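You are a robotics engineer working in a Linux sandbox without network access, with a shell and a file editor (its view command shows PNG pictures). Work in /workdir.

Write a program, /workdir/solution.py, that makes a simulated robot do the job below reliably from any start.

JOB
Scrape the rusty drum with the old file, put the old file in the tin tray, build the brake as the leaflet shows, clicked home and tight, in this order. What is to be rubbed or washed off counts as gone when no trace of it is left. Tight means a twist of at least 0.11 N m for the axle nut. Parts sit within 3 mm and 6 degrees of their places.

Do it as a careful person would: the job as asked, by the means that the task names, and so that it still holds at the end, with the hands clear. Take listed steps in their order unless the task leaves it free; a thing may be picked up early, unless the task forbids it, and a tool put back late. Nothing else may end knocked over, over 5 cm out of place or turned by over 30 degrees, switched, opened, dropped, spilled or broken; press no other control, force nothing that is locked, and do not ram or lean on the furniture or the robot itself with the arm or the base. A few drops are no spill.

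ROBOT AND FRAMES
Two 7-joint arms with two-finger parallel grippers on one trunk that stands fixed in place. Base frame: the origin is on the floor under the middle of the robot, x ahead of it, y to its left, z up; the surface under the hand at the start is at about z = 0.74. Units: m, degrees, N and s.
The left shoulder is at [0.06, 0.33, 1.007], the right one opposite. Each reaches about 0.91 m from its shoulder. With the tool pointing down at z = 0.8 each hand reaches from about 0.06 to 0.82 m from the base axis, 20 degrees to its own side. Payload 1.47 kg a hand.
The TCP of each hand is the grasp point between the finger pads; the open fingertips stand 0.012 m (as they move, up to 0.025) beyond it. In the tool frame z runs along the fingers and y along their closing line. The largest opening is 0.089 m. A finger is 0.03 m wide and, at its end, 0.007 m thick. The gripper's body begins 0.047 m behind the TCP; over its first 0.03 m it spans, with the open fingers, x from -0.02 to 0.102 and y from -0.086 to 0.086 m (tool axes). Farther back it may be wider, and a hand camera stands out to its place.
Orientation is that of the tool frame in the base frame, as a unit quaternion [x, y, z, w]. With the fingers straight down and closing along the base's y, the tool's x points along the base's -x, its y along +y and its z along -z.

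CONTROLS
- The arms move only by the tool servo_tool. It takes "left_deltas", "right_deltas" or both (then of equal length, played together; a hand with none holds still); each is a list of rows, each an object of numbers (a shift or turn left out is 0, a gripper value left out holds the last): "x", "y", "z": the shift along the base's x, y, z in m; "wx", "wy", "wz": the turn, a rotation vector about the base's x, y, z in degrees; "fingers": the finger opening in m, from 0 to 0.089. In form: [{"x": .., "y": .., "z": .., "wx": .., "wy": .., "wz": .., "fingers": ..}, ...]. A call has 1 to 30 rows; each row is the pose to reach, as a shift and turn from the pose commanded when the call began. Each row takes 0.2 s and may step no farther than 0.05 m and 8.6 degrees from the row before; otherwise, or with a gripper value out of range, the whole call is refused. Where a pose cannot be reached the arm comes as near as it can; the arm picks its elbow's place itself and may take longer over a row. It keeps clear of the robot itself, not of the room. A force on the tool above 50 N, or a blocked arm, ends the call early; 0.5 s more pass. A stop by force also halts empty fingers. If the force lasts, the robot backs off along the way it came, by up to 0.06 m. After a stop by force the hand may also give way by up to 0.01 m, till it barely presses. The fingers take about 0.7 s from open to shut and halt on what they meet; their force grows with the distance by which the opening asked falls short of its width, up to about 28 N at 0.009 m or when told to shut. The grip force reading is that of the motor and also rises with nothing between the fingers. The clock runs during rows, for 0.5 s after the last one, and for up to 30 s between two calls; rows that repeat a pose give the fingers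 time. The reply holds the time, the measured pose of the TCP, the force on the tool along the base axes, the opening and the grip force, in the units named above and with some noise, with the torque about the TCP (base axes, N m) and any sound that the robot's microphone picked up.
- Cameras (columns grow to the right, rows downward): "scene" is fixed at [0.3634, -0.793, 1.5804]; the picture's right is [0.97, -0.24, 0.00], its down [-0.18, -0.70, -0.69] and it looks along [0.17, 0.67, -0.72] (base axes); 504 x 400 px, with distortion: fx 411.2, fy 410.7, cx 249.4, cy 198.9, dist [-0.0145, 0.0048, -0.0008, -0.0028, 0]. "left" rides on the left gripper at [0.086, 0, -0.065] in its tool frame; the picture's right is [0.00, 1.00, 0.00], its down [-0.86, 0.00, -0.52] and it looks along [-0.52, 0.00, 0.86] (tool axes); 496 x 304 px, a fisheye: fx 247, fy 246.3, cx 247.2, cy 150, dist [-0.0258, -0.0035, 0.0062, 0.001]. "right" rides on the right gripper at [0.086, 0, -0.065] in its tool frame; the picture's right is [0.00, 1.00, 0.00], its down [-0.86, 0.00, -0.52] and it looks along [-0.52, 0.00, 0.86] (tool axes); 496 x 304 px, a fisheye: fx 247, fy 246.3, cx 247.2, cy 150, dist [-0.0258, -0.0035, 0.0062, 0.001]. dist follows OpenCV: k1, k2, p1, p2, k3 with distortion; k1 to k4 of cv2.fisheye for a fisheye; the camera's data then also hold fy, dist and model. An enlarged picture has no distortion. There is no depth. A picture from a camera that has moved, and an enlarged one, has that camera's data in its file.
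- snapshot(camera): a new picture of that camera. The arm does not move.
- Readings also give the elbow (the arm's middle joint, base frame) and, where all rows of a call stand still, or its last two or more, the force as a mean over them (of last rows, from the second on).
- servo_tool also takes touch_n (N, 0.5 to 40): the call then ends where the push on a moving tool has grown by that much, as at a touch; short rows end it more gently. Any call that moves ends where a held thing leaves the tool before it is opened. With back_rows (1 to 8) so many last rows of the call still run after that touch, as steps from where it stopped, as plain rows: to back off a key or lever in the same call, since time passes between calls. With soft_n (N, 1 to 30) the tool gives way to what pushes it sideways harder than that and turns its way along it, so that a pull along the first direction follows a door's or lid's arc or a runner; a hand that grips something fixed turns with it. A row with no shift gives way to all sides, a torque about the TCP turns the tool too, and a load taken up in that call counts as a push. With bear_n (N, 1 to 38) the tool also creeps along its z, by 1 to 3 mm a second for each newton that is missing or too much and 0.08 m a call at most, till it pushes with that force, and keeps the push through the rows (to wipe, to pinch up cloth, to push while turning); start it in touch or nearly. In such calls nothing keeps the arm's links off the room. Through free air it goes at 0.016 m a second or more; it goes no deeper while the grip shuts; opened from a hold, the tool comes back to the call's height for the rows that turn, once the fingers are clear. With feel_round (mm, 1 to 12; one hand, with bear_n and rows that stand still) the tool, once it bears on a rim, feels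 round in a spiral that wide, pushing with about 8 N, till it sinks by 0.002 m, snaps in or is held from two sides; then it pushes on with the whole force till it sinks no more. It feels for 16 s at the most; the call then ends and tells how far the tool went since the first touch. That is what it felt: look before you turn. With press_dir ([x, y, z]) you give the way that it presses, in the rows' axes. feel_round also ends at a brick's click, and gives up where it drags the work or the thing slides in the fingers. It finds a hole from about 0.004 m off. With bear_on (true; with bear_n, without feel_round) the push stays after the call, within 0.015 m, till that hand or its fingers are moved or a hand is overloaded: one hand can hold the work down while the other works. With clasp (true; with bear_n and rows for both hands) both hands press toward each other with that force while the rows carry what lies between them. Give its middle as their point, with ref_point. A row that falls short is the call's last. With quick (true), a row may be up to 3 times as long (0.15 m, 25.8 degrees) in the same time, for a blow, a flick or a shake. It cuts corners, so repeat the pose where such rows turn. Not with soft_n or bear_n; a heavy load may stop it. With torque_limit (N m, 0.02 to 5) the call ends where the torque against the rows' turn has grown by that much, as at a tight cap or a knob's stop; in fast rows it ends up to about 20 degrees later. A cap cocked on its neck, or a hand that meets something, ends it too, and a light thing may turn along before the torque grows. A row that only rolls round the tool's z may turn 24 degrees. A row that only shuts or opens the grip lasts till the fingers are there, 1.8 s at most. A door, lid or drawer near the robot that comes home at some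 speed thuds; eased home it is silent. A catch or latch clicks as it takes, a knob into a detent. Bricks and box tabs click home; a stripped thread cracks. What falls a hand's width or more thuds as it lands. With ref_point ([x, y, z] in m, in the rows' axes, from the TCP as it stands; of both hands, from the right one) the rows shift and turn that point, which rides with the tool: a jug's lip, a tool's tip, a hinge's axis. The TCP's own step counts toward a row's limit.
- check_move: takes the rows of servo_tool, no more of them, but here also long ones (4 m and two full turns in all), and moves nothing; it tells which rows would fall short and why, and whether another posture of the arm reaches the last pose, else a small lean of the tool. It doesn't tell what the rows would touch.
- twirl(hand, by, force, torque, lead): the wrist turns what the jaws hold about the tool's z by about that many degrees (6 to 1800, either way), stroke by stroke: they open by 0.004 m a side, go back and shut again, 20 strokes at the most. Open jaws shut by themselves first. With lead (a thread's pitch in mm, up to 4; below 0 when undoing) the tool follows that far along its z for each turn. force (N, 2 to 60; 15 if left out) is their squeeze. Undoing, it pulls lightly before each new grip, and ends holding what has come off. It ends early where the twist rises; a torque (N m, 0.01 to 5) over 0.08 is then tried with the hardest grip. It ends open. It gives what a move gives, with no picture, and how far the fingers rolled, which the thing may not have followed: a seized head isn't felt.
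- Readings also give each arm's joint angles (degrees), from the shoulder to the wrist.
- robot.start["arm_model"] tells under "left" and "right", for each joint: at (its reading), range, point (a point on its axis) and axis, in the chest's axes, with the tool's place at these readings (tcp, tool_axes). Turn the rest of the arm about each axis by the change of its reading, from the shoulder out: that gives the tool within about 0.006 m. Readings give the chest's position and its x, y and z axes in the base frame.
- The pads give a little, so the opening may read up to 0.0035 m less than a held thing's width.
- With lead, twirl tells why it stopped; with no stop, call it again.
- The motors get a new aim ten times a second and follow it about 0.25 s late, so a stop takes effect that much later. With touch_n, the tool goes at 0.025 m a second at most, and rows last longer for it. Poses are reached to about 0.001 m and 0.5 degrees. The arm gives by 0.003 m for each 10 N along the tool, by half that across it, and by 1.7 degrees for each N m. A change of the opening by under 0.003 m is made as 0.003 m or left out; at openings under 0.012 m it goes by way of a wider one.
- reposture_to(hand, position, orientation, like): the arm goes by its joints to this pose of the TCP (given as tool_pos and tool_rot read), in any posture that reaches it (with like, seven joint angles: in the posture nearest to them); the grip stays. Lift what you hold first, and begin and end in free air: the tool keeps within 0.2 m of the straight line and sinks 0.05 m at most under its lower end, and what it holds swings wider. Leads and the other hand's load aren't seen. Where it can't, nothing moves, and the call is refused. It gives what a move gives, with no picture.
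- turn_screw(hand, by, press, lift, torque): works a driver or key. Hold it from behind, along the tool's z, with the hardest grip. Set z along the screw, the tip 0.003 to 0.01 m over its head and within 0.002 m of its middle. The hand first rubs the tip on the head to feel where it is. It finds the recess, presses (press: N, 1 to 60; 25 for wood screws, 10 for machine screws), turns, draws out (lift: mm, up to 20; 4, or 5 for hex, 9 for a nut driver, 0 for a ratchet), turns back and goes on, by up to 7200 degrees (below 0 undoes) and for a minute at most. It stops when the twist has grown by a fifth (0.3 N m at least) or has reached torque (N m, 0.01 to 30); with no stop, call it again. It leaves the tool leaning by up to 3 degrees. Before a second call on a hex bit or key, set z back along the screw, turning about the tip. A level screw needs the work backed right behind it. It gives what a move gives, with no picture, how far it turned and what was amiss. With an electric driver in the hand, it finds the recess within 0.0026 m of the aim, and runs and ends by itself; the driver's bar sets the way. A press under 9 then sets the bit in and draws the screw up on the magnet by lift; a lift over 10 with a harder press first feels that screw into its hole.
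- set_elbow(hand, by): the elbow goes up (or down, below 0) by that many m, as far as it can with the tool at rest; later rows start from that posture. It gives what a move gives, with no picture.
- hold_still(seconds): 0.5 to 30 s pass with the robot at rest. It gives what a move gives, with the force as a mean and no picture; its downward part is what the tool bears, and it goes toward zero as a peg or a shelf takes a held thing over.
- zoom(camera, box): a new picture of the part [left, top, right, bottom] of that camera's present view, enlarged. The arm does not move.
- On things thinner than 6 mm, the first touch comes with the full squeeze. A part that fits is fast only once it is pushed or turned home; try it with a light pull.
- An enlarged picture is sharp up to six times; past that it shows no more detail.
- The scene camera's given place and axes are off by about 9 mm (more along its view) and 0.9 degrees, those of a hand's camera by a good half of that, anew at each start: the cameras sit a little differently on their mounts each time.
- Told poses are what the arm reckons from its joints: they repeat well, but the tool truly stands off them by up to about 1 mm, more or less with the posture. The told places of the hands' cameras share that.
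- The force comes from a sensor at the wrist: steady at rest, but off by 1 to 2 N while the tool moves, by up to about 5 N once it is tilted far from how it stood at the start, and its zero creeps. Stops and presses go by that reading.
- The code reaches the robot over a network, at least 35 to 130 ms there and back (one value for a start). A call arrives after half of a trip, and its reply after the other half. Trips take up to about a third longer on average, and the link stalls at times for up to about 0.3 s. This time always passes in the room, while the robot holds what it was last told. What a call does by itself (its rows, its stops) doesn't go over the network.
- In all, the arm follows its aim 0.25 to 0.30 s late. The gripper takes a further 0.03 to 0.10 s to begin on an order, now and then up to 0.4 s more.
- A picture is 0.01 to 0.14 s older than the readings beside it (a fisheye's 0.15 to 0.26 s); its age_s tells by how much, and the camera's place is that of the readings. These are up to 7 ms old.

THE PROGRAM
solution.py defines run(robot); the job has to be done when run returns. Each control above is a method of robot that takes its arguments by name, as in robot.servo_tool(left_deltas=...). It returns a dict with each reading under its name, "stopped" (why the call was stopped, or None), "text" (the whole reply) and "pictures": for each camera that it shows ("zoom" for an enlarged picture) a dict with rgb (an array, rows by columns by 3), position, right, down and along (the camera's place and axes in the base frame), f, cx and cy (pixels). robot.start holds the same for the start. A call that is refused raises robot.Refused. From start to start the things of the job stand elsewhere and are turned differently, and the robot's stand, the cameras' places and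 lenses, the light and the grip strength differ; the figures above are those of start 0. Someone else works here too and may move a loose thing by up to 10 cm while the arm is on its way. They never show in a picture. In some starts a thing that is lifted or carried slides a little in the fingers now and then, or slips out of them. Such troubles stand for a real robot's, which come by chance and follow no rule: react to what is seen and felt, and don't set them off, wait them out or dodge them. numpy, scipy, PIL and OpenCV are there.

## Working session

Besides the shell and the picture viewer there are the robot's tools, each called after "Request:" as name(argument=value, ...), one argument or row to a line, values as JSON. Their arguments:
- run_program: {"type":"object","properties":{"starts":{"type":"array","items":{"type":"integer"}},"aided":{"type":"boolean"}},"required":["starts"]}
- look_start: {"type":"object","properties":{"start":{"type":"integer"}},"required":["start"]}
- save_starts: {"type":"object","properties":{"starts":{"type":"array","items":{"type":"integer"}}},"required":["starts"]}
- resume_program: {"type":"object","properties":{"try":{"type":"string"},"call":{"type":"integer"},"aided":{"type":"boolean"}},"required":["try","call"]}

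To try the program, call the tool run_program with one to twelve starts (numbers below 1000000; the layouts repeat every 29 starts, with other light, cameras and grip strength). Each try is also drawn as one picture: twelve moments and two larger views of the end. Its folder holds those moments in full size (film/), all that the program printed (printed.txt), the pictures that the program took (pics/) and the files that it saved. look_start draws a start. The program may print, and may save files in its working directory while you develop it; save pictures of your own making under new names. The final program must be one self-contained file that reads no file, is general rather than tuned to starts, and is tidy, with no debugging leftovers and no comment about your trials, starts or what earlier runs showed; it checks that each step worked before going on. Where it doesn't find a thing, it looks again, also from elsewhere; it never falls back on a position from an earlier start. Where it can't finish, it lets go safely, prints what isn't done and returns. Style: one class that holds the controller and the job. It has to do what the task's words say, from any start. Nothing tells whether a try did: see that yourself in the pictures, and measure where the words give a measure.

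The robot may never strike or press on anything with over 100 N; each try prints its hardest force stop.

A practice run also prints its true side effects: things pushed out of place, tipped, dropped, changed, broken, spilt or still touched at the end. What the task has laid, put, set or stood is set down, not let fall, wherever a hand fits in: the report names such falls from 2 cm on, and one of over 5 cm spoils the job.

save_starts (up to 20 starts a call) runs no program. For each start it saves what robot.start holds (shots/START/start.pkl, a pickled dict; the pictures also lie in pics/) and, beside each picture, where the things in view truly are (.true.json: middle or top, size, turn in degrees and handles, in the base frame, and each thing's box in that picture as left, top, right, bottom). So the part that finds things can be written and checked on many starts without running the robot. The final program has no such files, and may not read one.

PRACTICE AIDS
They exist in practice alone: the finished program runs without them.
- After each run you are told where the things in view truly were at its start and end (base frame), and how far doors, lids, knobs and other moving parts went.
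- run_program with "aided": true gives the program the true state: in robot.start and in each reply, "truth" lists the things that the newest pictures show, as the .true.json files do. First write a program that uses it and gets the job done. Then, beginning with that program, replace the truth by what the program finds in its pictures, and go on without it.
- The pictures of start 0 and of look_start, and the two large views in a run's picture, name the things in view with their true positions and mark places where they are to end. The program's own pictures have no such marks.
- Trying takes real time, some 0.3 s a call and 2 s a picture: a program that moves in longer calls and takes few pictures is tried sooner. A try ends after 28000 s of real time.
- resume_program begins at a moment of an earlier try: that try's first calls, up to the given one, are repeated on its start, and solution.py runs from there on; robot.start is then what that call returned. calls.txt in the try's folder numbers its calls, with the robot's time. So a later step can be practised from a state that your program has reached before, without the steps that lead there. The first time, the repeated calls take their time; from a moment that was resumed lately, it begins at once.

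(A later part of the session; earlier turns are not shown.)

```bash
cd /workdir; cat src/00_head.py src/10_geom.py src/20_shapes.py
```

```text
"""Scrape the rusty drum, put the file in the tin tray and build the drum brake.

Lengths are in mm and angles in degrees; a pose is a 4 x 4 matrix.
"""

from functools import cache
from itertools import islice

import cv2
import numpy as np
from scipy.ndimage import median_filter
from scipy.optimize import least_squares
from scipy.spatial import KDTree
from scipy.spatial.transform import Rotation


# ---------------------------------------------------------------- geometry

X, Y, Z = np.eye(3)


def unit(v):
    v = np.asarray(v, float)
    return v / np.maximum(np.linalg.norm(v, axis=-1, keepdims=True), 1e-12)


def norm(v):
    return np.linalg.norm(v, axis=-1)


def compass(degrees):
    """Level unit vectors with these headings."""
    a = np.radians(degrees)
    return np.stack([np.cos(a), np.sin(a), 0 * a], -1)


def heading(v):
    return np.degrees(np.arctan2(v[..., 1], v[..., 0]))


def angle(a, b):
    return np.degrees(np.arccos(np.clip((unit(a) * unit(b)).sum(-1), -1, 1)))


def wrap(degrees, period=360):
    return (degrees + period / 2) % period - period / 2


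def shift(*xyz):
    """Pose (4 x 4, mm) that only shifts."""
    pose = np.eye(4)
    pose[:3, 3] = np.hstack(xyz)
    return pose


def turn(rotvec, about=(0, 0, 0)):
    """Pose that turns by a rotation vector (degrees) about a point."""
    pose = np.eye(4)
    pose[:3, :3] = cv2.Rodrigues(np.radians(np.asarray(rotvec, float)))[0]
    pose[:3, 3] = about - pose[:3, :3] @ about
    return pose


def frame(z, x=X, origin=(0, 0, 0)):
    """Pose with this z axis and its x axis as near to x as it can be."""
    z = unit(z)
    y = np.cross(z, x)
    y = unit(y if norm(y) > 1e-6 else np.cross(z, np.roll(x, 1)))
    pose = shift(origin)
    pose[:3, :3] = np.stack([np.cross(y, z), y, z], 1)
    return pose


def placed(pose, origin):
    """The same orientation at another place."""
    return shift(origin - pose[:3, 3]) @ pose


def inv(pose):
    back = np.eye(4)
    back[:3, :3] = pose[:3, :3].T
    back[:3, 3] = -pose[:3, 3] @ pose[:3, :3]
    return back


def apply(pose, points):
    return np.asarray(points, float) @ pose[:3, :3].T + pose[:3, 3]


def twist(a, b):
    """Rotation vector (degrees, base axes) that takes pose a to pose b."""
    return Rotation.from_matrix(b[:3, :3] @ a[:3, :3].T).as_rotvec(degrees=True)


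def nudged(pose, step):
    """Pose shifted by step[:3] and turned by step[3:], both in its own axes."""
    return pose @ shift(step[:3]) @ turn(step[3:6])


def grid(*axes):
    return np.stack(np.meshgrid(*axes, indexing="ij"), -1).reshape(-1, len(axes)).astype(float)


def spaced(low, high, step):
    return np.linspace(low, high, max(2, int(np.ceil((high - low) / step)) + 1))


def downward(yaw, pitch=0, roll=0):
    """Fingers down, camera toward yaw; pitch tips the fingers toward the camera's side."""
    return turn(yaw * Z) @ turn(-pitch * Y) @ turn((180 + roll) * X)


# ---------------------------------------------------------------- shapes
# A shape is a dict of lists: "solids" (inside tests), "edges" (point, tangent),
# "walls" (round faces, whose outline depends on the eye) and "skin" (surface points).


def ring(centre, radius, step, span=180):
    count = max(10, int(np.radians(2 * span) * radius / step))
    out = compass((np.arange(count) + 0.5) * 2 * span / count - span)
    return dict(edges=[np.hstack([centre + radius * out, np.cross(Z, out)])])


def line(a, b, step):
    a, b = np.array(a, float), np.array(b, float)
    count = max(1, round(norm(b - a) / step))
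    along = (np.arange(count)[:, None] + 0.5) / count
    return dict(edges=[np.hstack([a + (b - a) * along, np.tile(unit(b - a), (count, 1))])])


def join(*shapes):
    return {key: sum((s.get(key, []) for s in shapes), []) for key in ("solids", "edges", "walls", "skin")}


def moved(pose, shape):
    shape, back = join(shape), inv(pose)
    return dict(
        solids=[lambda p, inside=inside: inside(apply(back, p)) for inside in shape["solids"]],
        edges=[np.hstack([apply(pose, e[:, :3]), e[:, 3:] @ pose[:3, :3].T]) for e in shape["edges"]],
        walls=[(pose @ own, *rest) for own, *rest in shape["walls"]],
        skin=[apply(pose, s) for s in shape["skin"]])


def lathe(profile, step, span=180, creases=None):
    """Solid made by turning a closed (radius, height) profile about z, by span to either side."""
    corners = np.array(profile, float)
    low, cell = corners.min(0) - 0.3, 0.1
    section = np.zeros(((corners.max(0) + 0.4 - low) / cell).astype(int)[::-1], np.uint8)
    cv2.fillPoly(section, [np.round((corners - low) / cell).astype(np.int32)], 1)

    def inside(p):
        col = np.clip((np.hypot(p[..., 0], p[..., 1]) - low[0]) / cell + 0.5, 0, section.shape[1] - 1)
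        row = np.clip((p[..., 2] - low[1]) / cell + 0.5, 0, section.shape[0] - 1)
        hit = section[row.astype(int), col.astype(int)] > 0
        return hit if span == 180 else hit & (np.abs(heading(p)) < span)

    pieces = [dict(solids=[inside])]
    for i, (a, b) in enumerate(zip(corners, np.roll(corners, -1, 0))):
        if a[0] > 0 and (creases is None or i in creases):
            pieces.append(ring(a[1] * Z, a[0], step, span))
        if b[1] - a[1] > step / 2 and a[0] > 0:
            pieces.append(dict(walls=[(np.eye(4), a, b, span, round((b[1] - a[1]) / step + 0.01))]))
        if span < 180:
            pieces += [line(a[0] * out + a[1] * Z, b[0] * out + b[1] * Z, step)
                       for out in compass(np.array([-span, span]))]
        for along in spaced(0, norm(b - a), 3)[:-1]:
            radius, height = a + unit(b - a) * along
            pieces.append(dict(skin=[ring(height * Z, radius, 3, span)["edges"][0][:, :3]]))
    return join(*pieces)


def tube(inner, outer, bottom, top, step, **more):
    return lathe([(inner, bottom), (outer, bottom), (outer, top), (inner, top)], step, **more)


def rod(a, b, radius, step, **more):
    a, b = np.array(a, float), np.array(b, float)
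    return moved(frame(b - a, origin=a), tube(0, radius, 0, norm(b - a), step, **more))


def block(low, high, step):
    low, high = np.array(low, float), np.array(high, float)
    corners = grid(*zip(low, high))
    points = grid(*(spaced(a, b, max(3, step / 2)) for a, b in zip(low, high)))
    return join(dict(solids=[lambda p: ((p > low) & (p < high)).all(-1)],
                     skin=[points[((points == low) | (points == high)).any(1)]]),
                *(line(a, b, step) for a in corners for b in corners
                  if (a != b).sum() == 1 and (b >= a).all()))


def loop(x, y, height, step):
    """The edges of a level rectangle that reaches x and y to either side."""
    corners = np.array([(x, y, height), (-x, y, height), (-x, -y, height), (x, -y, height)])
    edges = [line(a, b, step)["edges"][0] for a, b in zip(corners, np.roll(corners, 1, 0))]
    return dict(edges=edges, skin=[edge[:, :3] for edge in edges])


def blind(shape):
    """The shape as an obstacle only."""
    return dict(solids=shape["solids"], skin=shape["skin"])


def finished(*pieces):
    shape = join(*pieces)
    shape.update(edges=np.vstack([np.zeros((0, 6))] + shape["edges"]), skin=np.vstack(shape["skin"]))
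    middle = shape["skin"].mean(0)
    shape.update(radius=norm(shape["skin"]).max(), middle=middle, size=norm(shape["skin"] - middle).max())
    return shape


def hidden(shape, points, eye):
    """Which points the shape hides from the eye (all in the shape's axes)."""
    far = shape["radius"] + min(norm(points).max(), 2 * shape["radius"])
    reach = np.geomspace(2.5, far + 2, int(24 + far / 5)) - 2
    ray = points[:, None] + unit(eye - points)[:, None] * reach[:, None]
    return np.any([inside(ray).any(1) for inside in shape["solids"]], 0)


def outline(shape, eye):
    """The edge samples (point, tangent) of a shape that show from the eye."""
    edges, lifts = [shape["edges"]], [0 * shape["edges"][:, :3]]
    for pose, a, b, span, count in shape["walls"]:
        own = apply(inv(pose), eye)
        slope = (b[0] - a[0]) / (b[1] - a[1])
        cosine = (a[0] + slope * (own[2] - a[1])) / max(np.hypot(*own[:2]), 1e-6)
        if abs(cosine) > 0.9:
            continue
        for side in wrap(heading(own) + np.degrees(np.arccos(cosine)) * np.array([-1, 1])):
            if abs(side) <= span:
                out = compass(side)
                ends = apply(pose, [a[0] * out + a[1] * Z, b[0] * out + b[1] * Z])
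                edges += line(*ends, norm(ends[1] - ends[0]) / count)["edges"]
                lifts.append(np.tile(0.3 * pose[:3, :3] @ out, (count, 1)))
    edges = np.vstack(edges)
    return edges[~hidden(shape, edges[:, :3] + np.vstack(lifts), eye)]


STUD = 54.5
BOARD = np.array([340.0, 210.0, 12.0])


def make_shapes():
    """The things of the job, in mm, each with z up as it sits in the finished brake."""
    both = (-1, 1)
    hexagon = 10.97 * compass(np.arange(7) * 60.0)
    boot = [(0, 18), (11, 18), (11, 20), (10.3, 22), (7.5, 22.5), (7, 25), (4, 25), (4, 27), (0, 27)]
    drum = join(lathe([(91.5, 0), (95, 0), (97.5, 5), (97.5, 10), (95, 10.5), (95, 42.5), (92, 45.5), (26, 45.5),
                       (26, 41.5), (89.5, 41.5), (89.5, 3)], 6, creases=[0, 1, 5, 6]),
                lathe([(26, 11), (26, 61), (23.5, 61.5), (23.5, 66.2), (22.8, 67), (21.4, 67), (20.2, 66), (20.2, 61),
                       (13.4, 61), (13.4, 21), (20.2, 21), (20.2, 12.5), (22, 11)], 3, creases=[0, 3, 5, 8, 9, 12]))
    stud = join(lathe([(0, 45.5), (4.8, 45.5), (4.8, 72), (4.1, 73), (0, 73)], 2, creases=[3]), ring(41 * Z, 6.5, 2))
    studs = join(*(moved(shift(STUD * out), stud) for out in compass(np.arange(4) * 90.0)))
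    return dict(
        drum=finished(drum, studs), studs=finished(blind(drum), studs),
        bearing=finished(lathe([(8.7, -5), (9.7, -6), (19, -6), (19.95, -5), (19.95, 5), (19, 6), (9.7, 6), (8.7, 5)], 2.5),
                         *(ring(6 * s * Z, r, 2.5) for s in both for r in (12, 17))),
        spacer=finished(lathe([(8.8, -19), (9.8, -20), (12, -20), (12, 20), (9.8, 20), (8.8, 19)], 2)),
        coil=finished(tube(3.8, 6.2, -6.2, 6.2, 1.2)),
        retainer=finished(lathe([(2.5, -3), (3.5, -4), (8, -4), (8, 4), (3.5, 4), (2.5, 3)], 1.2)),
        nut=finished(tube(6.2, 12.7, -6, -3.6, 1.8, creases=[0, 1, 2]), tube(6.2, 9.8, -3.6, 6, 1.8, creases=[3]),
                     *(line(a + z * Z, b + z * Z, 1.8) for a, b in zip(hexagon, hexagon[1:]) for z in (-3.6, 6)),
                     *(line(a - 3.6 * Z, a + 6 * Z, 1.8) for a in hexagon[1:])),
        cap=finished(lathe([(23.5, -18), (25.6, -18), (25.6, 14), (22, 18), (0, 18), (0, 15), (23.5, 13)], 3,
                           creases=[0, 1, 2, 3])),
        cylinder=finished(rod(-18 * Y, 18 * Y, 11, 2), block((-10, -13, -16), (10, 13, -8.5), 2),
                          *(moved(frame(s * Y), lathe(boot, 2, creases=[7])) for s in both)),
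        spring=finished(rod(-35 * Y, 35 * Y, 4.6, 3, creases=[]),
                        *(rod((0, 38 * s, -4), (0, 55.9 * s, -4), 0.9, 1.5, creases=[]) for s in both),
                        *(rod((0, 55 * s, -4), (0, 55 * s, -13.7), 0.9, 1, creases=[]) for s in both)),
        shoe=finished(tube(83, 85, 0, 30, 5, span=61), tube(85, 89, 0, 30, 5, span=52, creases=[1, 2]),
                      tube(57, 83, 13.2, 16.8, 5, span=61, creases=[0, 3]),
                      *(ring((x, y * s, 16.8), r, 1.5) for s in both for x, y, r in ((55, 40, 2.6), (40, 55, 3.5))),
                      ring((69, 0, 16.8), 2.6, 1.5)),
        plate=finished(lathe([(0, -4), (101.9, -4), (101.9, 7), (99.3, 7), (99.3, 0), (0, 0)], 9, creases=[1, 2, 3, 4]),
                       lathe([(0, 0), (16, 0), (16, 12), (8.4, 12), (8.4, 73.5), (5.9, 76.2), (5.9, 93), (5, 94),
                              (0, 94)], 2.5, creases=[1, 2, 5, 7]),
                       *(moved(shift(x, y * s, 0), lathe([(0, 0), (r, 0), (r, top - 0.6 * r), (0.43 * r, top), (0, top)],
                                                         2.5, creases=[3]))
                         for s in both for x, y, r, top in ((0, 69, 2, 37), (-55, 40, 3, 27))),
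                       blind(block((53, -16, 0), (79, 16, 3.5), 3)), blind(block((-77, -77, -59), (77, 77, -40), 9))),
        board=finished(loop(*BOARD[:2] / 2, BOARD[2], 3),
                       *(blind(block((x - 4, y - 10, 12), (x + 4, y + 10, 22), 3))
                         for x, y in grid((-135, -85), (-5, 45)))),
        block=finished(block((-30, -15, 0), (30, 15, 10), 4)),
        leaflet=finished(moved(turn(30 * Y), block((0, -210, 0), (1, 210, 297), 12)),
                         blind(block((50, -210, 0), (210, 210, 80), 24))),
        file=finished(moved(frame(X, Y), lathe([(0, -125), (7, -125), (12, -118), (12, -51), (9, -33), (8, -33), (8, -21),
                                                (0, -21)], 3, creases=[1, 5, 6])),
                      block((-5, -10, -2), (125, 10, 2), 5), blind(block((-21, -6, -2), (-5, 6, 2), 5))),
        tray=finished(loop(149, 44.5, 19, 6), loop(146.5, 42, 19, 6),
                      *(blind(block((x, y, 0), (x + 2 + 296 * long, y + 89 - 87 * long, 20), 6))
                        for x, y, long in ((-149, -44.5, 0), (147, -44.5, 0), (-149, -44.5, 1), (-149, 42.5, 1)))),
    )
```

```bash
cd /workdir; cat src/30_vision.py
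```

```text
# ---------------------------------------------------------------- pictures
# A view is a dict: "rgb", "pose" (of the camera: x right, y down, z along), "f" and "c" (pixels).

FREE, LEVEL, STANDING = (3, 3, 3, 10, 10, 10), (3, 3, 3, 1e-3, 1e-3, 10), (3, 3, 1e-3, 1e-3, 1e-3, 10)
CELL = 2
MOUNT_SPREAD = np.array([4, 4, 6, 0.6, 0.6, 0.6, 20, 20, 10, 0.2, 0.2, 10])


def project(view, points):
    q = (points - view["pose"][:3, 3]) @ view["pose"][:3, :3]
    return q[..., :2] / np.maximum(q[..., 2:], 1) * view["f"] + view["c"]


def sample(image, pixels):
    """Bilinear look-up at any array of pixel places; zero outside the image."""
    flat = np.asarray(pixels, np.float32).reshape(-1, 2)
    padded = np.zeros((-(-len(flat) // 2048) * 2048, 2), np.float32)
    padded[:len(flat)] = flat
    values = cv2.remap(image, padded.reshape(-1, 2048, 2), None, cv2.INTER_LINEAR)
    return values.reshape(len(padded), -1)[:len(flat)].reshape(*np.shape(pixels)[:-1], -1)


def traced(view, edges):
    """Pixel places and pixel normals of edge samples."""
    pixels = project(view, edges[..., :3])
    tangent = unit(project(view, edges[..., :3] + 0.1 * edges[..., 3:]) - pixels)
    return pixels, tangent[..., ::-1] * [1, -1]


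def carried(pose, edges):
    return np.hstack([apply(pose, edges[:, :3]), edges[:, 3:] @ pose[:3, :3].T])


def nearest_edges(view, edges, reach):
    """For each edge sample the best picture edge within reach pixels: place, normal, weight."""
    if "root" not in view:
        view["root"] = np.sqrt(view["rgb"].astype(np.float32) + 4)
    pixels, normal = traced(view, edges)
    across = np.arange(-np.ceil(reach) - 1.5, np.ceil(reach) + 1.6, 0.5)
    spots = pixels[:, None] + normal[:, None] * across[:, None]
    aside = normal[:, None, ::-1] * [1.5, -1.5]
    profile = sum(sample(view["root"], spots + k * aside) for k in (-1, 0, 1)) / 3
    slope, across = norm(profile[:, 4:] - profile[:, :-4]), across[3:-3]
    before, here, after = slope[:, :-2], slope[:, 1:-1], slope[:, 2:]
    peaks = (here >= before) * (here >= after) * here
    best = np.arange(len(edges)), np.argmax(np.sqrt(peaks) * np.exp(-0.6 * (across / reach) ** 2), 1)
    bend = np.minimum(before[best] - 2 * here[best] + after[best], -1e-6)
    offset = across[best[1]] + 0.25 * np.clip((before[best] - after[best]) / bend, -1, 1)
    within = ((pixels > reach + 4) & (pixels < np.array(view["rgb"].shape[1::-1]) - reach - 4)).all(1)
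    return pixels + normal * offset[:, None], normal, within * np.clip(peaks[best] / 0.8, 0, 1)


def settle(model, guess, spread, reaches):
    """Least-squares fit of numbers to picture edges.

    model(numbers) gives (view, edges) pairs; spread tells how far from zero each number may be.
    """
    numbers, spread = np.array(guess, float), np.array(spread, float)
    for reach in reaches:
        pairs = model(numbers)
        scale = [view["f"] / norm(edges[:, :3].mean(0) - view["pose"][:3, 3]) for view, edges in pairs]
        spans = [max(1.5, reach * s) for s in scale]
        found = [nearest_edges(view, edges, span) for (view, edges), span in zip(pairs, spans)]

        def misses(pairs):
            return np.concatenate([((project(view, edges[:, :3]) - pixels) * normal).sum(1)
                                   for (view, edges), (pixels, normal, _) in zip(pairs, found)])

        miss = misses(pairs)
        slopes = np.stack([(misses(model(numbers + 1e-3 * e)) - miss) / 1e-3 for e in np.eye(len(numbers))], 1)
        trust = np.concatenate([weight for _, _, weight in found])
        width = 0.35 * np.repeat(spans, [len(edges) for _, edges in pairs])
        step = np.zeros(len(numbers))
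        for _ in range(5):
            weighted = slopes.T * (trust / (1 + ((miss + slopes @ step) / width) ** 2) ** 2 / width ** 2 / 8)
            step = -np.linalg.solve(weighted @ slopes + np.diag(spread ** -2),
                                    weighted @ miss + numbers / spread ** 2)
        numbers += step
    return numbers


def in_sight(view, points):
    """Which points lie in the picture, clear of the fingers and of what screens them."""
    eye, pixels = view["pose"][:3, 3], project(view, points)
    seen = ((pixels > 3) & (pixels < np.array(view["rgb"].shape[1::-1]) - 4)).all(1)
    own = apply(inv(view["tool"]), eye)
    along = (view["fingers"] - own) / (apply(inv(view["tool"]), points[seen]) - own + 1e-9)[:, None, None]
    seen[seen] = ~(along.min(2).max(-1) < np.minimum(along.max(2).min(-1), 1)).any(1)
    for shape, pose in view.get("screens", []):
        if seen.any():
            seen[seen] = ~hidden(shape, apply(inv(pose), points[seen]), apply(inv(pose), eye))
    return seen


def showing(shape, pose, view):
    """The shape's edge samples (in its own axes) that the view can show."""
    edges = outline(shape, apply(inv(pose), view["pose"][:3, 3]))
    return edges[in_sight(view, apply(pose, edges[:, :3]))]


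def support(view, edges):
    """For each edge sample, from 0 to 1, how well the view bears it out."""
    near = max(0.8, 0.3 * view["f"] / norm(edges[:, :3].mean(0) - view["pose"][:3, 3]))
    pixels, _, weight = nearest_edges(view, edges, 2 * near)
    return weight * np.exp(-0.5 * (norm(pixels - project(view, edges[:, :3])) / near) ** 2)


def fit(shape, pose, views, spread=FREE, play=0.6, reaches=((1.6, 1.0), (0.6, 0.35, 0.2))):
    """The pose near the given one at which the shape's edges lie on those of the views, and their support.

    Each view may be off sideways by about play.
    """
    def model(numbers):
        own = nudged(pose, numbers)
        return [(view, carried(shift(view["pose"][:3, :2] @ off) @ own, edges))
                for view, off, edges in zip(views, numbers[6:].reshape(-1, 2), shown) if len(edges) > 5]

    numbers, aside = np.zeros(6), grid(*[np.linspace(-4, 4, 13) * play] * 2)
    for view in views:
        axes = view["pose"][:3, :2]
        numbers = np.r_[numbers, (search(shape, [pose], aside @ axes.T, [view], 0.8, 1)[0] - pose)[:3, 3] @ axes]
    for group in reaches:
        shown = [showing(shape, nudged(pose, numbers), view) for view in views]
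        if not model(numbers):
            return pose, np.zeros(1)
        numbers = settle(model, numbers, np.r_[spread, [play] * 2 * len(views)], group)
    return nudged(pose, numbers), np.concatenate([support(*pair) for pair in model(numbers)])


def edge_field(view, depth, slack):
    """How well an edge of each of eight directions is borne out within slack mm: a small view with that as picture."""
    scale = min(1, 2.2 * depth / (slack * view["f"]))
    key = "field", round(np.log(scale) * 4)
    if key not in view:
        root = cv2.resize(np.sqrt(view["rgb"].astype(np.float32) + 4), None, None, scale, scale, cv2.INTER_AREA)
        root = cv2.GaussianBlur(root, (0, 0), 0.7)
        dx, dy = cv2.Sobel(root, -1, 1, 0) / 8, cv2.Sobel(root, -1, 0, 1) / 8
        slopes = np.stack([norm(dx * c + dy * s) for c, s, _ in compass(np.arange(8) * 22.5)], -1)
        clear = np.maximum(slopes - np.roll(slopes, 4, -1), 0).astype(np.float32)
        clear = cv2.dilate(clear / (clear + 0.22), np.ones((3, 3)))
        field = cv2.GaussianBlur(clear, (0, 0), 0.8) - 0.5 * cv2.GaussianBlur(clear, (0, 0), 7) - 0.22
        view[key] = dict(view, rgb=np.pad(field, ((1, 1), (1, 1), (0, 0)), constant_values=-0.1),
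                         f=view["f"] * scale, c=(view["c"] + 0.5) * scale + 0.5)
    return view[key]


def search(shape, poses, shifts, views, slack, count, shown=None):
    """The poses, each with its best shift, whose edges agree best with the views."""
    found = []
    for pose in poses:
        total = np.zeros(len(shifts))
        for view in views:
            edges = carried(pose, outline(shape, apply(inv(pose), view["pose"][:3, 3])) if shown is None else shown)
            small = edge_field(view, norm((pose - view["pose"])[:3, 3]), slack)
            way = np.round(heading(traced(small, edges)[1]) / 22.5).astype(int) % 8
            col, row = np.moveaxis(project(small, edges[:, :3] + shifts[:, None]) + 0.5, -1, 0).astype(int)
            rows, cols, _ = small["rgb"].shape
            total += small["rgb"][np.clip(row, 0, rows - 1), np.clip(col, 0, cols - 1), way].sum(1)
        found.append((total.max(), shift(shifts[total.argmax()]) @ pose))
    return [pose for _, pose in sorted(found, key=lambda option: -option[0])[:count]]


def pinhole(lens, tool):
    """A hand's fisheye picture as a view."""
    inner = np.array([[lens["f"], 0, lens["cx"]], [0, lens["fy"], lens["cy"]], [0, 0, 1]])
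    outer = np.array([[260.0, 0, 400], [0, 260, 220], [0, 0, 1]])
    maps = cv2.fisheye.initUndistortRectifyMap(inner, np.array(lens["dist"], float), np.eye(3), outer, (800, 440), cv2.CV_32FC1)
    return dict(rgb=cv2.remap(lens["rgb"], *maps, cv2.INTER_LINEAR), pose=tool @ MOUNT, f=outer[0, 0], c=outer[:2, 2],
                tool=tool, fingers=hand_boxes(WIDE)[:8])


def hand_eye(shape, pose, views, mount):
    """The camera's true mount, the shape's pose and its support, from one hand's views of it from several sides."""
    marks = shape["edges"][::4, :3]

    def posed(numbers):
        return [dict(view, pose=view["tool"] @ nudged(mount, numbers)) for view in views], nudged(pose, numbers[6:])

    def misses(numbers):
        looks, own = posed(numbers)
        off = [apply(inv(view["pose"]) @ own, marks) - points for view, points in zip(looks, seen)]
        return np.r_[np.ravel(off), numbers / MOUNT_SPREAD]

    def model(numbers):
        looks, own = posed(numbers)
        return [(view, carried(own, edges)) for view, edges in zip(looks, shown)]

    numbers = np.zeros(12)
    for span in (30, 12, 6):
        (looks, own), seen = posed(numbers), []
        for view in looks:
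            steps = np.linspace(-span, span, 25)
            near = search(shape, [own], grid(steps, steps, 0.6 * steps[::4]), [view], 1 + span / 8, 1)[0]
            near = search(shape, [near @ turn(a * Z) for a in steps], grid(*[(-1, 0, 1)] * 3), [view], 1.5, 1)[0]
            seen.append(apply(inv(view["pose"]) @ fit(shape, near, [view], (5, 5, 5, 1, 1, 2), 0.01)[0], marks))
        numbers = least_squares(misses, numbers, loss="soft_l1", f_scale=0.3).x
    looks, own = posed(numbers)
    shown = [showing(shape, own, view) for view in looks]
    numbers = settle(model, numbers, MOUNT_SPREAD, (1.0, 0.7, 0.5, 0.35))
    return nudged(mount, numbers), nudged(pose, numbers[6:]), np.mean([support(*pair).mean() for pair in model(numbers)])


def attitudes(kind):
    """A coarse set of the ways in which a thing can lie, and how far apart they are in slope, roll and yaw."""
    if kind in ("cylinder", "spring", "shoe", "file"):
        yaws, steps, slopes, rolls = dict(
            cylinder=(180, (25, 36, 18), (0, 25, -25), range(0, 360, 36)),
            spring=(180, (8, 60, 6), (0, 8, -8), (0, 90, 180, 270)),
            shoe=(360, (8, 14, 8), (0, 8, -8), (0, 14, -14, 90, -90)),
            file=(360, (45, 4, 4), (0, 45, 90, 135), (0, 4, -4)))[kind]
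        angles = grid(np.arange(0, yaws, steps[2]), slopes, rolls)
    else:
        steps, tilts = (20, 20, 50), range(0, 181 if kind in ("cap", "nut") else 91, 18)
        angles = [(yaw, 0, tilt) for tilt in tilts
                  for yaw in np.linspace(0, 360, 1 + int(19 * np.sin(np.radians(tilt))), endpoint=False)]
    return [turn(yaw * Z) @ turn(slope * X) @ turn(roll * Y) @ turn(spin * Z) for yaw, slope, roll in angles
            for spin in ((0, 30) if kind == "nut" else (0,))], np.array(steps)


def sharpen(shape, poses, steps, views, slack):
    """The best of some coarse poses, made exact, and its support; steps tells how far off their turn may be."""
    middle, free = shape["middle"], np.any(steps[:2])
    for share in (0.4, 0.15):
        slack = max(0.8, 0.6 * slack)
        spins, near = np.unique(grid(*[(-share, 0, share)] * 3) * steps, axis=0), np.arange(-2, 3) * slack
        poses = [search(shape, [pose @ turn(spin, middle) for spin in spins], grid(near, near, near if free else [0]),
                        views, slack, 1)[0] for pose in poses]
    pose, shares = max((fit(shape, pose, views, FREE if free else STANDING) for pose in poses),
                       key=lambda found: (found[1] - 0.4).sum())
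    if free and abs(pose[2, 2]) > 0.8:
        level = frame(pose[2, 2] * Z, pose[:3, 0], apply(pose, middle)) @ shift(-middle)
        level, borne = fit(shape, level, views, LEVEL)
        if borne.mean() > shares.mean() - 0.07:
            return level, borne.mean()
    return pose, shares.mean()


def recognise(kind, shape, centre, views, span=8, like=None):
    """The pose and support of a thing whose middle is within span of the centre, and whose turn is like this."""
    poses, steps = attitudes(kind)
    if like is not None and kind in ("shoe", "file"):
        along = int(kind == "shoe")
        poses = [pose for pose in poses if angle(pose[:3, along], like[:3, along]) < (17 if along else 9)]
    slack = np.clip(shape["radius"] / 11, 1.3, 4)
    reach = spaced(-span, span, 1.3 * slack)
    poses = [found for side in (-1, 0, 1) for found in search(
        shape, [placed(pose, centre) @ shift(-shape["middle"]) for pose in poses if round(0.7 * pose[2, 2]) == side],
        grid(reach, reach, reach[1:-1]), views, slack, 3 - abs(side))]
    return sharpen(shape, poses, steps, views, slack)


def locate(shape, pose, views, spans, swing):
    """The pose and support of a big thing that stands level, within these spans (x, y) and swing of this pose."""
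    slack = np.clip(max(spans) / 15, 2, 6)
    yaws, places = np.unique(spaced(-swing, swing, 0.6 * slack)), grid(*(spaced(-s, s, slack) for s in spans), [0])
    return sharpen(shape, search(shape, [pose @ turn(yaw * Z) for yaw in yaws], places, views, slack, 3),
                   np.array([0, 0, 0.7 * slack * bool(swing)]), views, slack)


def tints(view):
    """Redness, yellowness and brightness of each pixel (as logarithms) against its wide surroundings."""
    if "tints" not in view:
        red, green, blue = np.moveaxis(np.log(cv2.GaussianBlur(view["rgb"].astype(np.float32), (0, 0), 0.8) + 6), -1, 0)
        tint = np.dstack([red - green, (red + green) / 2 - blue, green])
        usual = median_filter(cv2.resize(tint, (62, 62), interpolation=cv2.INTER_AREA), (17, 17, 1), mode="reflect")
        view["tints"] = tint - cv2.resize(usual, tint.shape[1::-1])
    return view["tints"]


def ramp(values, low, high):
    return np.clip((values - low) / (high - low), 0, 1)


def stamp(pixels, size, radius):
    """A mask of this size with a dot at each of the pixel places."""
    mask = np.zeros(np.add(size, 2), np.uint8)
    col, row = np.clip(np.round(pixels) + 1, 0, np.add(size[::-1], 1)).astype(int).T
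    mask[row, col] = 1
    return cv2.dilate(mask[1:-1, 1:-1], cv2.getStructuringElement(cv2.MORPH_ELLIPSE, (2 * radius + 1,) * 2))


def colour_map(spots, views, screens):
    """How much each spot looks, from all sides, like something odd, green, red, dark or grey."""
    total, count = 0, 0
    for view in views:
        pixels, (red, yellow, bright) = project(view, spots), np.moveaxis(tints(view), -1, 0)
        looks = np.dstack([ramp(norm(np.dstack([red / 0.06, yellow / 0.12, np.minimum(bright, 0) / 0.45])), 0.7, 1.7),
                           ramp(-red, 0.2, 0.4), ramp(red, 0.1, 0.3), ramp(-bright, 0.35, 0.8), ramp(-yellow, 0.1, 0.25)])
        covered = sample(stamp(project(view, screens), red.shape, 5), pixels)
        seen = in_sight(view, spots)[:, None] & (covered == 0)
        total, count = total + seen * np.hstack([sample(looks[..., :4], pixels), sample(looks[..., 4], pixels)]), count + seen
    return dict(zip(("odd", "green", "red", "dark", "grey"), (total / (count + 0.3)).T))


def best_footprint(kind, shape, field):
    """Where on a map with cells of CELL mm the thing's footprint fits best: score, cell and turn."""
    poses = [pose for pose in attitudes(kind)[0] if abs(pose[2, 1]) < 0.01 and pose[2, 2] > -0.4
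             and (pose[2, 2] > 0.9999) != (kind == "cylinder")]
    half, best = int(shape["radius"] / CELL) + 8, (-np.inf, None, None)
    for pose in poses:
        cells = apply(pose, shape["skin"] - shape["middle"])[:, 1::-1] / CELL + half
        inner = cv2.erode(stamp(cells, (2 * half + 1,) * 2, 1), np.ones((2, 2)))
        outer = stamp(cells, inner.shape, 5) - stamp(cells, inner.shape, 2)
        score = cv2.filter2D(field, -1, inner / inner.sum() - 0.7 * outer / outer.sum(), borderType=cv2.BORDER_CONSTANT)
        if score.max() > best[0]:
            best = score.max(), score.argmax(), pose
    return best


def rust_left(shape, pose, views):
    """The azimuths at which the drum's floor is redder than bare iron."""
    return np.zeros(0)
```

```bash
cd /workdir; cat src/40_hand.py
```

```text
# ---------------------------------------------------------------- hand and arm

MOUNT = frame((-0.5171, 0, 0.856), Y, (86.2, 0, -65.1))
WIDE = 89


def fingertip(opening):
    """How far the fingertips stand beyond the TCP."""
    return np.sqrt(55 ** 2 - (opening / 2 - 9) ** 2) - 30


@cache
def hand_boxes(opening):
    """The hand as boxes (low and high corner, tool axes); all but the fingers have a margin."""
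    half, tip = opening / 2, fingertip(opening)
    side = [(-15, half, tip - 12, 15, half + 7, tip),
            (-15, half, tip - 44, 15, half + 12.5, tip - 12),
            (-16, half, tip - 56, 16, half + 25, tip - 37),
            (-17, half, -95, 17, 52 + 0.8 * half, tip - 52)]
    middle = [(-22, -52, -80, 22, 52, -46.5), (-39, -54, -170, 39, 54, -68), (-62, -35, -150, 0, 35, -78),
              (68, -24, -102, 114, 24, -58), (0, -18, -150, 114, 18, -85), (-55, -55, -300, 55, 55, -150)]
    mirrored = [(x0, -y1, z0, x1, -y0, z1) for x0, y0, z0, x1, y1, z1 in side]
    return np.array(side + mirrored + middle, float).reshape(-1, 2, 3)


def corners_of(boxes):
    return boxes[:, grid((0, 1), (0, 1), (0, 1)).astype(int), np.arange(3)].reshape(-1, 3)


def box_distance(boxes, points, limit=30):
    """Least distance from points to boxes, along a box axis (below 0 inside), at most limit."""
    points = np.ascontiguousarray(points.T, np.float32)
    near = (points > boxes[:, 0].min(0)[:, None] - limit) & (points < boxes[:, 1].max(0)[:, None] + limit)
    points = points[:, near[0] & near[1] & near[2]]
    middle, half = boxes.mean(1).T.astype(np.float32), (boxes[:, 1] - boxes[:, 0]).T.astype(np.float32) / 2
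    out = np.abs(points[:, None] - middle[..., None]) - half[..., None]
    return float(out.max(0).min(initial=limit))


@cache
def hand_frame(opening):
    """Points on the edges of the hand's boxes."""
    return np.vstack([line(a, b, 3 + abs(a[2]) / 20)["edges"][0][:, :3] for box in hand_boxes(opening)
                      for a in corners_of(box[None]) for b in corners_of(box[None])
                      if (a != b).sum() == 1 and (b >= a).all()])


def hands_apart(one, one_opening, other, other_opening):
    """Free distance between two hands."""
    return min(box_distance(hand_boxes(one_opening), apply(inv(one) @ other, hand_frame(other_opening)), 12),
               box_distance(hand_boxes(other_opening), apply(inv(other) @ one, hand_frame(one_opening)), 12))


def drawn_back(tool, distance):
    return tool @ shift(-distance * Z)


def make_arm(model, chest):
    axes, points = unit(model["axis"]) @ chest[:3, :3].T, apply(chest, 1000 * np.array(model["point"]))
    twists = np.zeros((7, 4, 4))
    twists[:, :3, :3] = np.cross(axes[:, None], -np.eye(3))
    twists[:, :3, 3] = np.cross(points, axes)
    tool = chest @ frame(model["tool_axes"][2], model["tool_axes"][0], 1000 * np.array(model["tcp"]))
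    return dict(at=np.array(model["at"]), range=np.array(model["range"]), axes=axes, points=points,
                twists=twists, squares=twists @ twists, tool=tool, shoulder=points[1])


def forward(arm, joints):
    """The tool's pose and each joint's axis and place at these joint angles."""
    t = np.radians(joints - arm["at"])[:, None, None]
    links = np.eye(4) + np.sin(t) * arm["twists"] + (1 - np.cos(t)) * arm["squares"]
    for i in range(1, 7):
        links[i] = links[i - 1] @ links[i]
    axes = np.einsum("ijk,ik->ij", links[:, :3, :3], arm["axes"])
    points = np.einsum("ijk,ik->ij", links[:, :3, :3], arm["points"]) + links[:, :3, 3]
    return links[6] @ arm["tool"], axes, points


def wrist_turn(arm, tools):
    """How far the camera's side is turned from pointing away from the shoulder."""
    x, z = tools[..., :3, 0], tools[..., :3, 2]
    level = x + x[..., 2:] / np.maximum(1 - z[..., 2:], 1e-6) * (z - Z)
    return wrap(heading(level) - heading(tools[..., :3, 3] - 247 * z - arm["shoulder"]))


def strain(arm, tools):
    """A quick measure of how awkward poses are for the arm; infinite out of its reach."""
    z = tools[..., :3, 2]
    wrist = tools[..., :3, 3] - 247 * z - arm["shoulder"]
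    stretch = norm(wrist - 76 * unit(wrist - z * (wrist * z).sum(-1, keepdims=True)))
    lean = angle(z, -Z)
    cost = (lean / 40) ** 2 + (np.maximum(stretch - 605, 0) / 30) ** 2 + (np.maximum(280 - stretch, 0) / 60) ** 2
    cost += (wrist_turn(arm, tools) / 170) ** 4
    return np.where((stretch < 644) & (stretch > 170) & (lean < 100), cost, np.inf)


def posture(arm, tool, margin=10):
    """Joint angles with the elbow up that reach the pose, well within their ranges, or None."""
    if not np.isfinite(strain(arm, tool)):
        return None
    facing = heading(tool[:3, 3] - 247 * tool[:3, 2] - arm["shoulder"])
    joints = np.array([np.sign(arm["axes"][0, 2]) * facing, 15, 0, 85, 0, 70,
                       np.sign(arm["axes"][6, 2]) * wrist_turn(arm, tool)])
    for i in range(28):
        now, axes, points = forward(arm, joints)
        miss = np.r_[(tool[:3, 3] - now[:3, 3]) / 300, cv2.Rodrigues(tool[:3, :3] @ now[:3, :3].T)[0][:, 0]]
        if i > 12 and norm(miss) < 1e-3:
            joints[6] = wrap(joints[6])
            inside = (joints > arm["range"][:, 0] + margin) & (joints < arm["range"][:, 1] - margin)
            return joints if inside.all() else None
        slopes = np.vstack([np.cross(axes, now[:3, 3] - points).T / 300, axes.T])
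        back = slopes.T @ np.linalg.inv(slopes @ slopes.T + 5e-4 * np.eye(6))
        relax = -0.5 * np.radians(joints) * [0, 0, 1, 0, 1, 0, 0] * (i < 10)
        step = np.degrees(back @ (miss - slopes @ relax) + relax)
        joints = joints + step * min(1, 25 / (np.abs(step).max() + 1e-9))
    return None


def between(a, b, step=45, swing=8):
    """Poses on the straight way from a to b, the last being b."""
    way, spin = b[:3, 3] - a[:3, 3], twist(a, b)
    count = max(1, int(np.ceil(max(norm(way) / step, norm(spin) / swing))))
    return [placed(turn(spin * k) @ a, a[:3, 3] + way * k) for k in np.arange(1, count + 1) / count]


def lifted(pose, height):
    return shift(height * Z) @ pose


# ---------------------------------------------------------------- grasps

LONG = ("shoe", "spring", "file")


def symmetries(kind):
    """The turns that leave a part looking the same."""
    step = dict(nut=60, cylinder=180, spring=180, shoe=360, file=360).get(kind, 15)
    flips = (0,) if kind in ("nut", "cap", "cylinder", "spring") else (0, 180)
    return np.array([turn(flip * X, 15 * Z * (kind == "shoe")) @ turn(spin * Z)
                     for flip in flips for spin in range(0, 360, step)])


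def pinches(kind):
    """Where a part can be pinched: frame (y along the closing line), width, pad contact (x, z) and its worth."""
    down = downward(0)

    def upright(low, high):
        return grid([0], spaced(low, high, 0.7))

    if kind == "shoe":
        return [(turn(a * Z) @ shift(85.4, 0, 23.5) @ downward(side), 7.3, grid(spaced(-13, 13, 2), spaced(-6, 6, 1)))
                for a in range(-45, 46, 15) for side in (90, -90)]
    if kind == "spring":
        return [(turn(a * Y) @ shift(0, y, 0) @ downward(90), 9.6, grid(spaced(-35, 35, 2) - y, (-1, 0, 1)))
                for a in (0, 90, 180, 270) for y in (0, -10, 10, -20, 20, -30, 30)]
    if kind == "file":
        return [(turn(roll * X) @ shift(x, 0, 0) @ downward(side), width,
                 grid(spaced(*ends, 2) - x, (-1.5, 0, 1.5)) * [np.cos(np.radians(side)), 1])
                for places, rolls, width, ends in (((12, 27, 42, 60), [0], 20, (-5, 125)),
                                                   ((-67, -90), (0, 45, 90, 135), 24, (-118, -51)))
                for x, roll, side in grid(places, rolls, (0, 180))]
    if kind == "cylinder":
        return [(down, 54, grid(spaced(-2.5, 2.5, 1), spaced(-2.5, 2.5, 1)))]
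    width, contact = dict(bearing=(40, upright(-5, 5)), spacer=(24, upright(-20, 20)), coil=(13.3, upright(-6.5, 6.5)),
                          retainer=(16, upright(-4, 4)), cap=(51.5, upright(-14, 18)),
                          nut=(19, grid(spaced(-5, 5, 1), spaced(-6, 3.4, 0.7))))[kind]
    return [(down, width, contact)] + [(down, 25.4, upright(3.6, 6))] * (kind == "nut")


def make_grasps(kind, shape):
    """Tool poses in the part's axes that hold it well, with their costs, and its width in the fingers."""
    tools, costs, widths = [], [], []
    reach, slack = dict(spacer=20, cap=18).get(kind, 6), dict(shoe=5).get(kind, 1.6)
    for base, width, contact in pinches(kind):
        tip = fingertip(width)
        contact = np.c_[contact[:, 0], 0 * contact[:, 0], contact[:, 1]]
        pitches = np.arange(-180, 180, 10) if kind in ("cylinder", "nut", "cap") else \
            np.arange(-50, 51, 10) if kind in LONG else np.arange(-90, 91, 10)
        offsets = (0, -5, 5, -10, 10) if kind not in LONG else (0,)
        for pitch, aside, depth in grid(pitches, offsets, spaced(-reach / 2, reach + 4, reach / 4)):
            tool = turn(pitch * Y) @ shift(aside, 0, depth - tip)
            x, _, z = apply(inv(tool), contact).T
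            under = (np.abs(x) < 14.3) & (z < tip - 0.7) & (z > tip - 40)
            share = under.mean() * max(1, np.ptp(contact[:, 0]) / 30)
            if share < 0.33:
                continue
            part = apply(inv(base @ tool), shape["skin"])
            if min(box_distance(hand_boxes(width + spare), part - deeper * Z, 1)
                   for spare, deeper in ((slack, 0), (9, 1.5))) < 0.1:
                continue
            tools.append(base @ tool)
            widths.append(width)
            off_centre = norm(base[:2, 3] - shape["skin"][:, :2].mean(0))
            costs.append(-np.log(min(share, 1)) + (aside / 14) ** 2 + 1 / (2 + tip - z[under].mean())
                         + (off_centre / 45) ** 2)
    tools, widths = np.array(tools), np.array(widths)
    square = (tools[:, 2, 2] < -0.9999) & (norm(tools[:, :2, 3]) < 0.1) & (widths == widths.min())
    return dict(tool=tools, cost=np.array(costs), spins=symmetries(kind), final=square | (kind != "nut"),
                width=widths.max(), least=widths.min())


def opened(width, spare=9):
    """An opening that leaves a part of this width free."""
    return min(max(width + spare, 13), WIDE)


def file_grip(slant=0):
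    """The tool's pose on the file's handle, butt in the palm, with the file swung this much toward the camera."""
    return turn(90 * X) @ shift(-77, 0, 0) @ downward(0, 90 - slant)


def stud_grip(out, way, side):
    """The tool's pose, pointing this way, on the drum's stud that lies toward out; side is the camera's, along z."""
    tool = drawn_back(frame(way, side * Z, STUD * out), fingertip(9) - 10)
    return lifted(tool, 48.5 - apply(tool, corners_of(hand_boxes(9)[:1]))[:, 2].min())


def roll_over():
    """The drum's pose at each degree as it is tipped over toward x, from open side up to studs up.

    Early on it is drawn back as well, so that it stays within reach of both arms.
    """
    rim, poses = np.array([(60, 0, 73), (92, 0, 46), (95, 0, 43), (97.5, 0, 10), (97.5, 0, 5), (95, 0, 0)]), [OPEN_UP]
    for _ in range(180):
        points = apply(poses[-1], rim)
        poses.append(turn(Y, points[apply(turn(Y / 2), points)[:, 2].argmin()]) @ poses[-1])
    return np.array([shift(-np.interp(tilt, (6, 38), (0, 75)) * X) @ pose for tilt, pose in enumerate(poses)])


def strokes(inner, outer, count):
    """Angles and radii of a zigzag over a sector of the drum's floor; it lingers by the hub and by the wall."""
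    way = []
    for i in range(count):
        radius = np.interp((i, i + 1), (count / 7, count - count / 7), (inner, outer))
        half = (180 / len(SECTORS) + np.degrees(7 / radius)) * (-1) ** i * [1, -1]
        way.append(np.linspace(*zip(half, radius), int(np.ptp(half) / 8.4) + 2)[1:])
    return np.vstack([[(side, inner) for side in spaced(0, 180 / len(SECTORS) + np.degrees(7 / inner), 8)], *way])


FILE_END, SECTORS = 125 * X, np.arange(6) * 60 + 30
OPEN_UP = shift(73 * Z) @ turn(180 * X)
OTHER = dict(left="right", right="left")
HEADROOM, MARGIN = 58, 26
THREAD, TIGHT = 1.5, 0.2

# ---------------------------------------------------------------- the job

# What lies about: how many of each, and the colour by which it is told from the bench.
STOCK = dict(file=(1, "odd"), shoe=(2, "odd"), spring=(2, "red"), bearing=(2, "odd"), cap=(1, "grey"),
             cylinder=(1, "odd"), spacer=(1, "dark"), coil=(2, "green"), nut=(1, "odd"), retainer=(2, "odd"))

# The leaflet's steps: the part, its pose on the backing plate and the height from which it is brought down.
STEPS = [("cylinder", shift(66, 0, 16.3), 10),
         ("shoe", turn(90 * Z), 30), ("shoe", turn(-90 * Z), 30),
         ("spring", shift(40, 0, 21), 13), ("spring", shift(-40, 0, 21), 13),
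         ("coil", shift(0, 69, 23.5), 25), ("coil", shift(0, -69, 23.5), 25),
         ("retainer", shift(0, 69, 35.3), 10), ("retainer", shift(0, -69, 35.3), 10),
         ("bearing", shift(0, 0, 18), 86), ("spacer", shift(0, 0, 44), 74),
         ("drum", shift(0, 0, 3), 0),
         ("bearing", shift(0, 0, 72.5), 32), ("nut", shift(0, 0, 82), 22), ("cap", shift(0, 0, 82), 34)]

# Parts that snap home, with the opening of the fingertips that push them.
UNSURE = ("spring", "bearing", "cap")
SNAPS = dict(cylinder=0, spring=0, retainer=0, bearing=22, cap=0)

# The bench in the axes of the plate, which is bolted to it: its top, and the places that are looked over.
BENCH = np.array([(-284, -640), (400, 742)])
TILES = [(-130, 130), (-130, 450), (160, 470), (160, 200), (50, -280), (-170, -250)]
```

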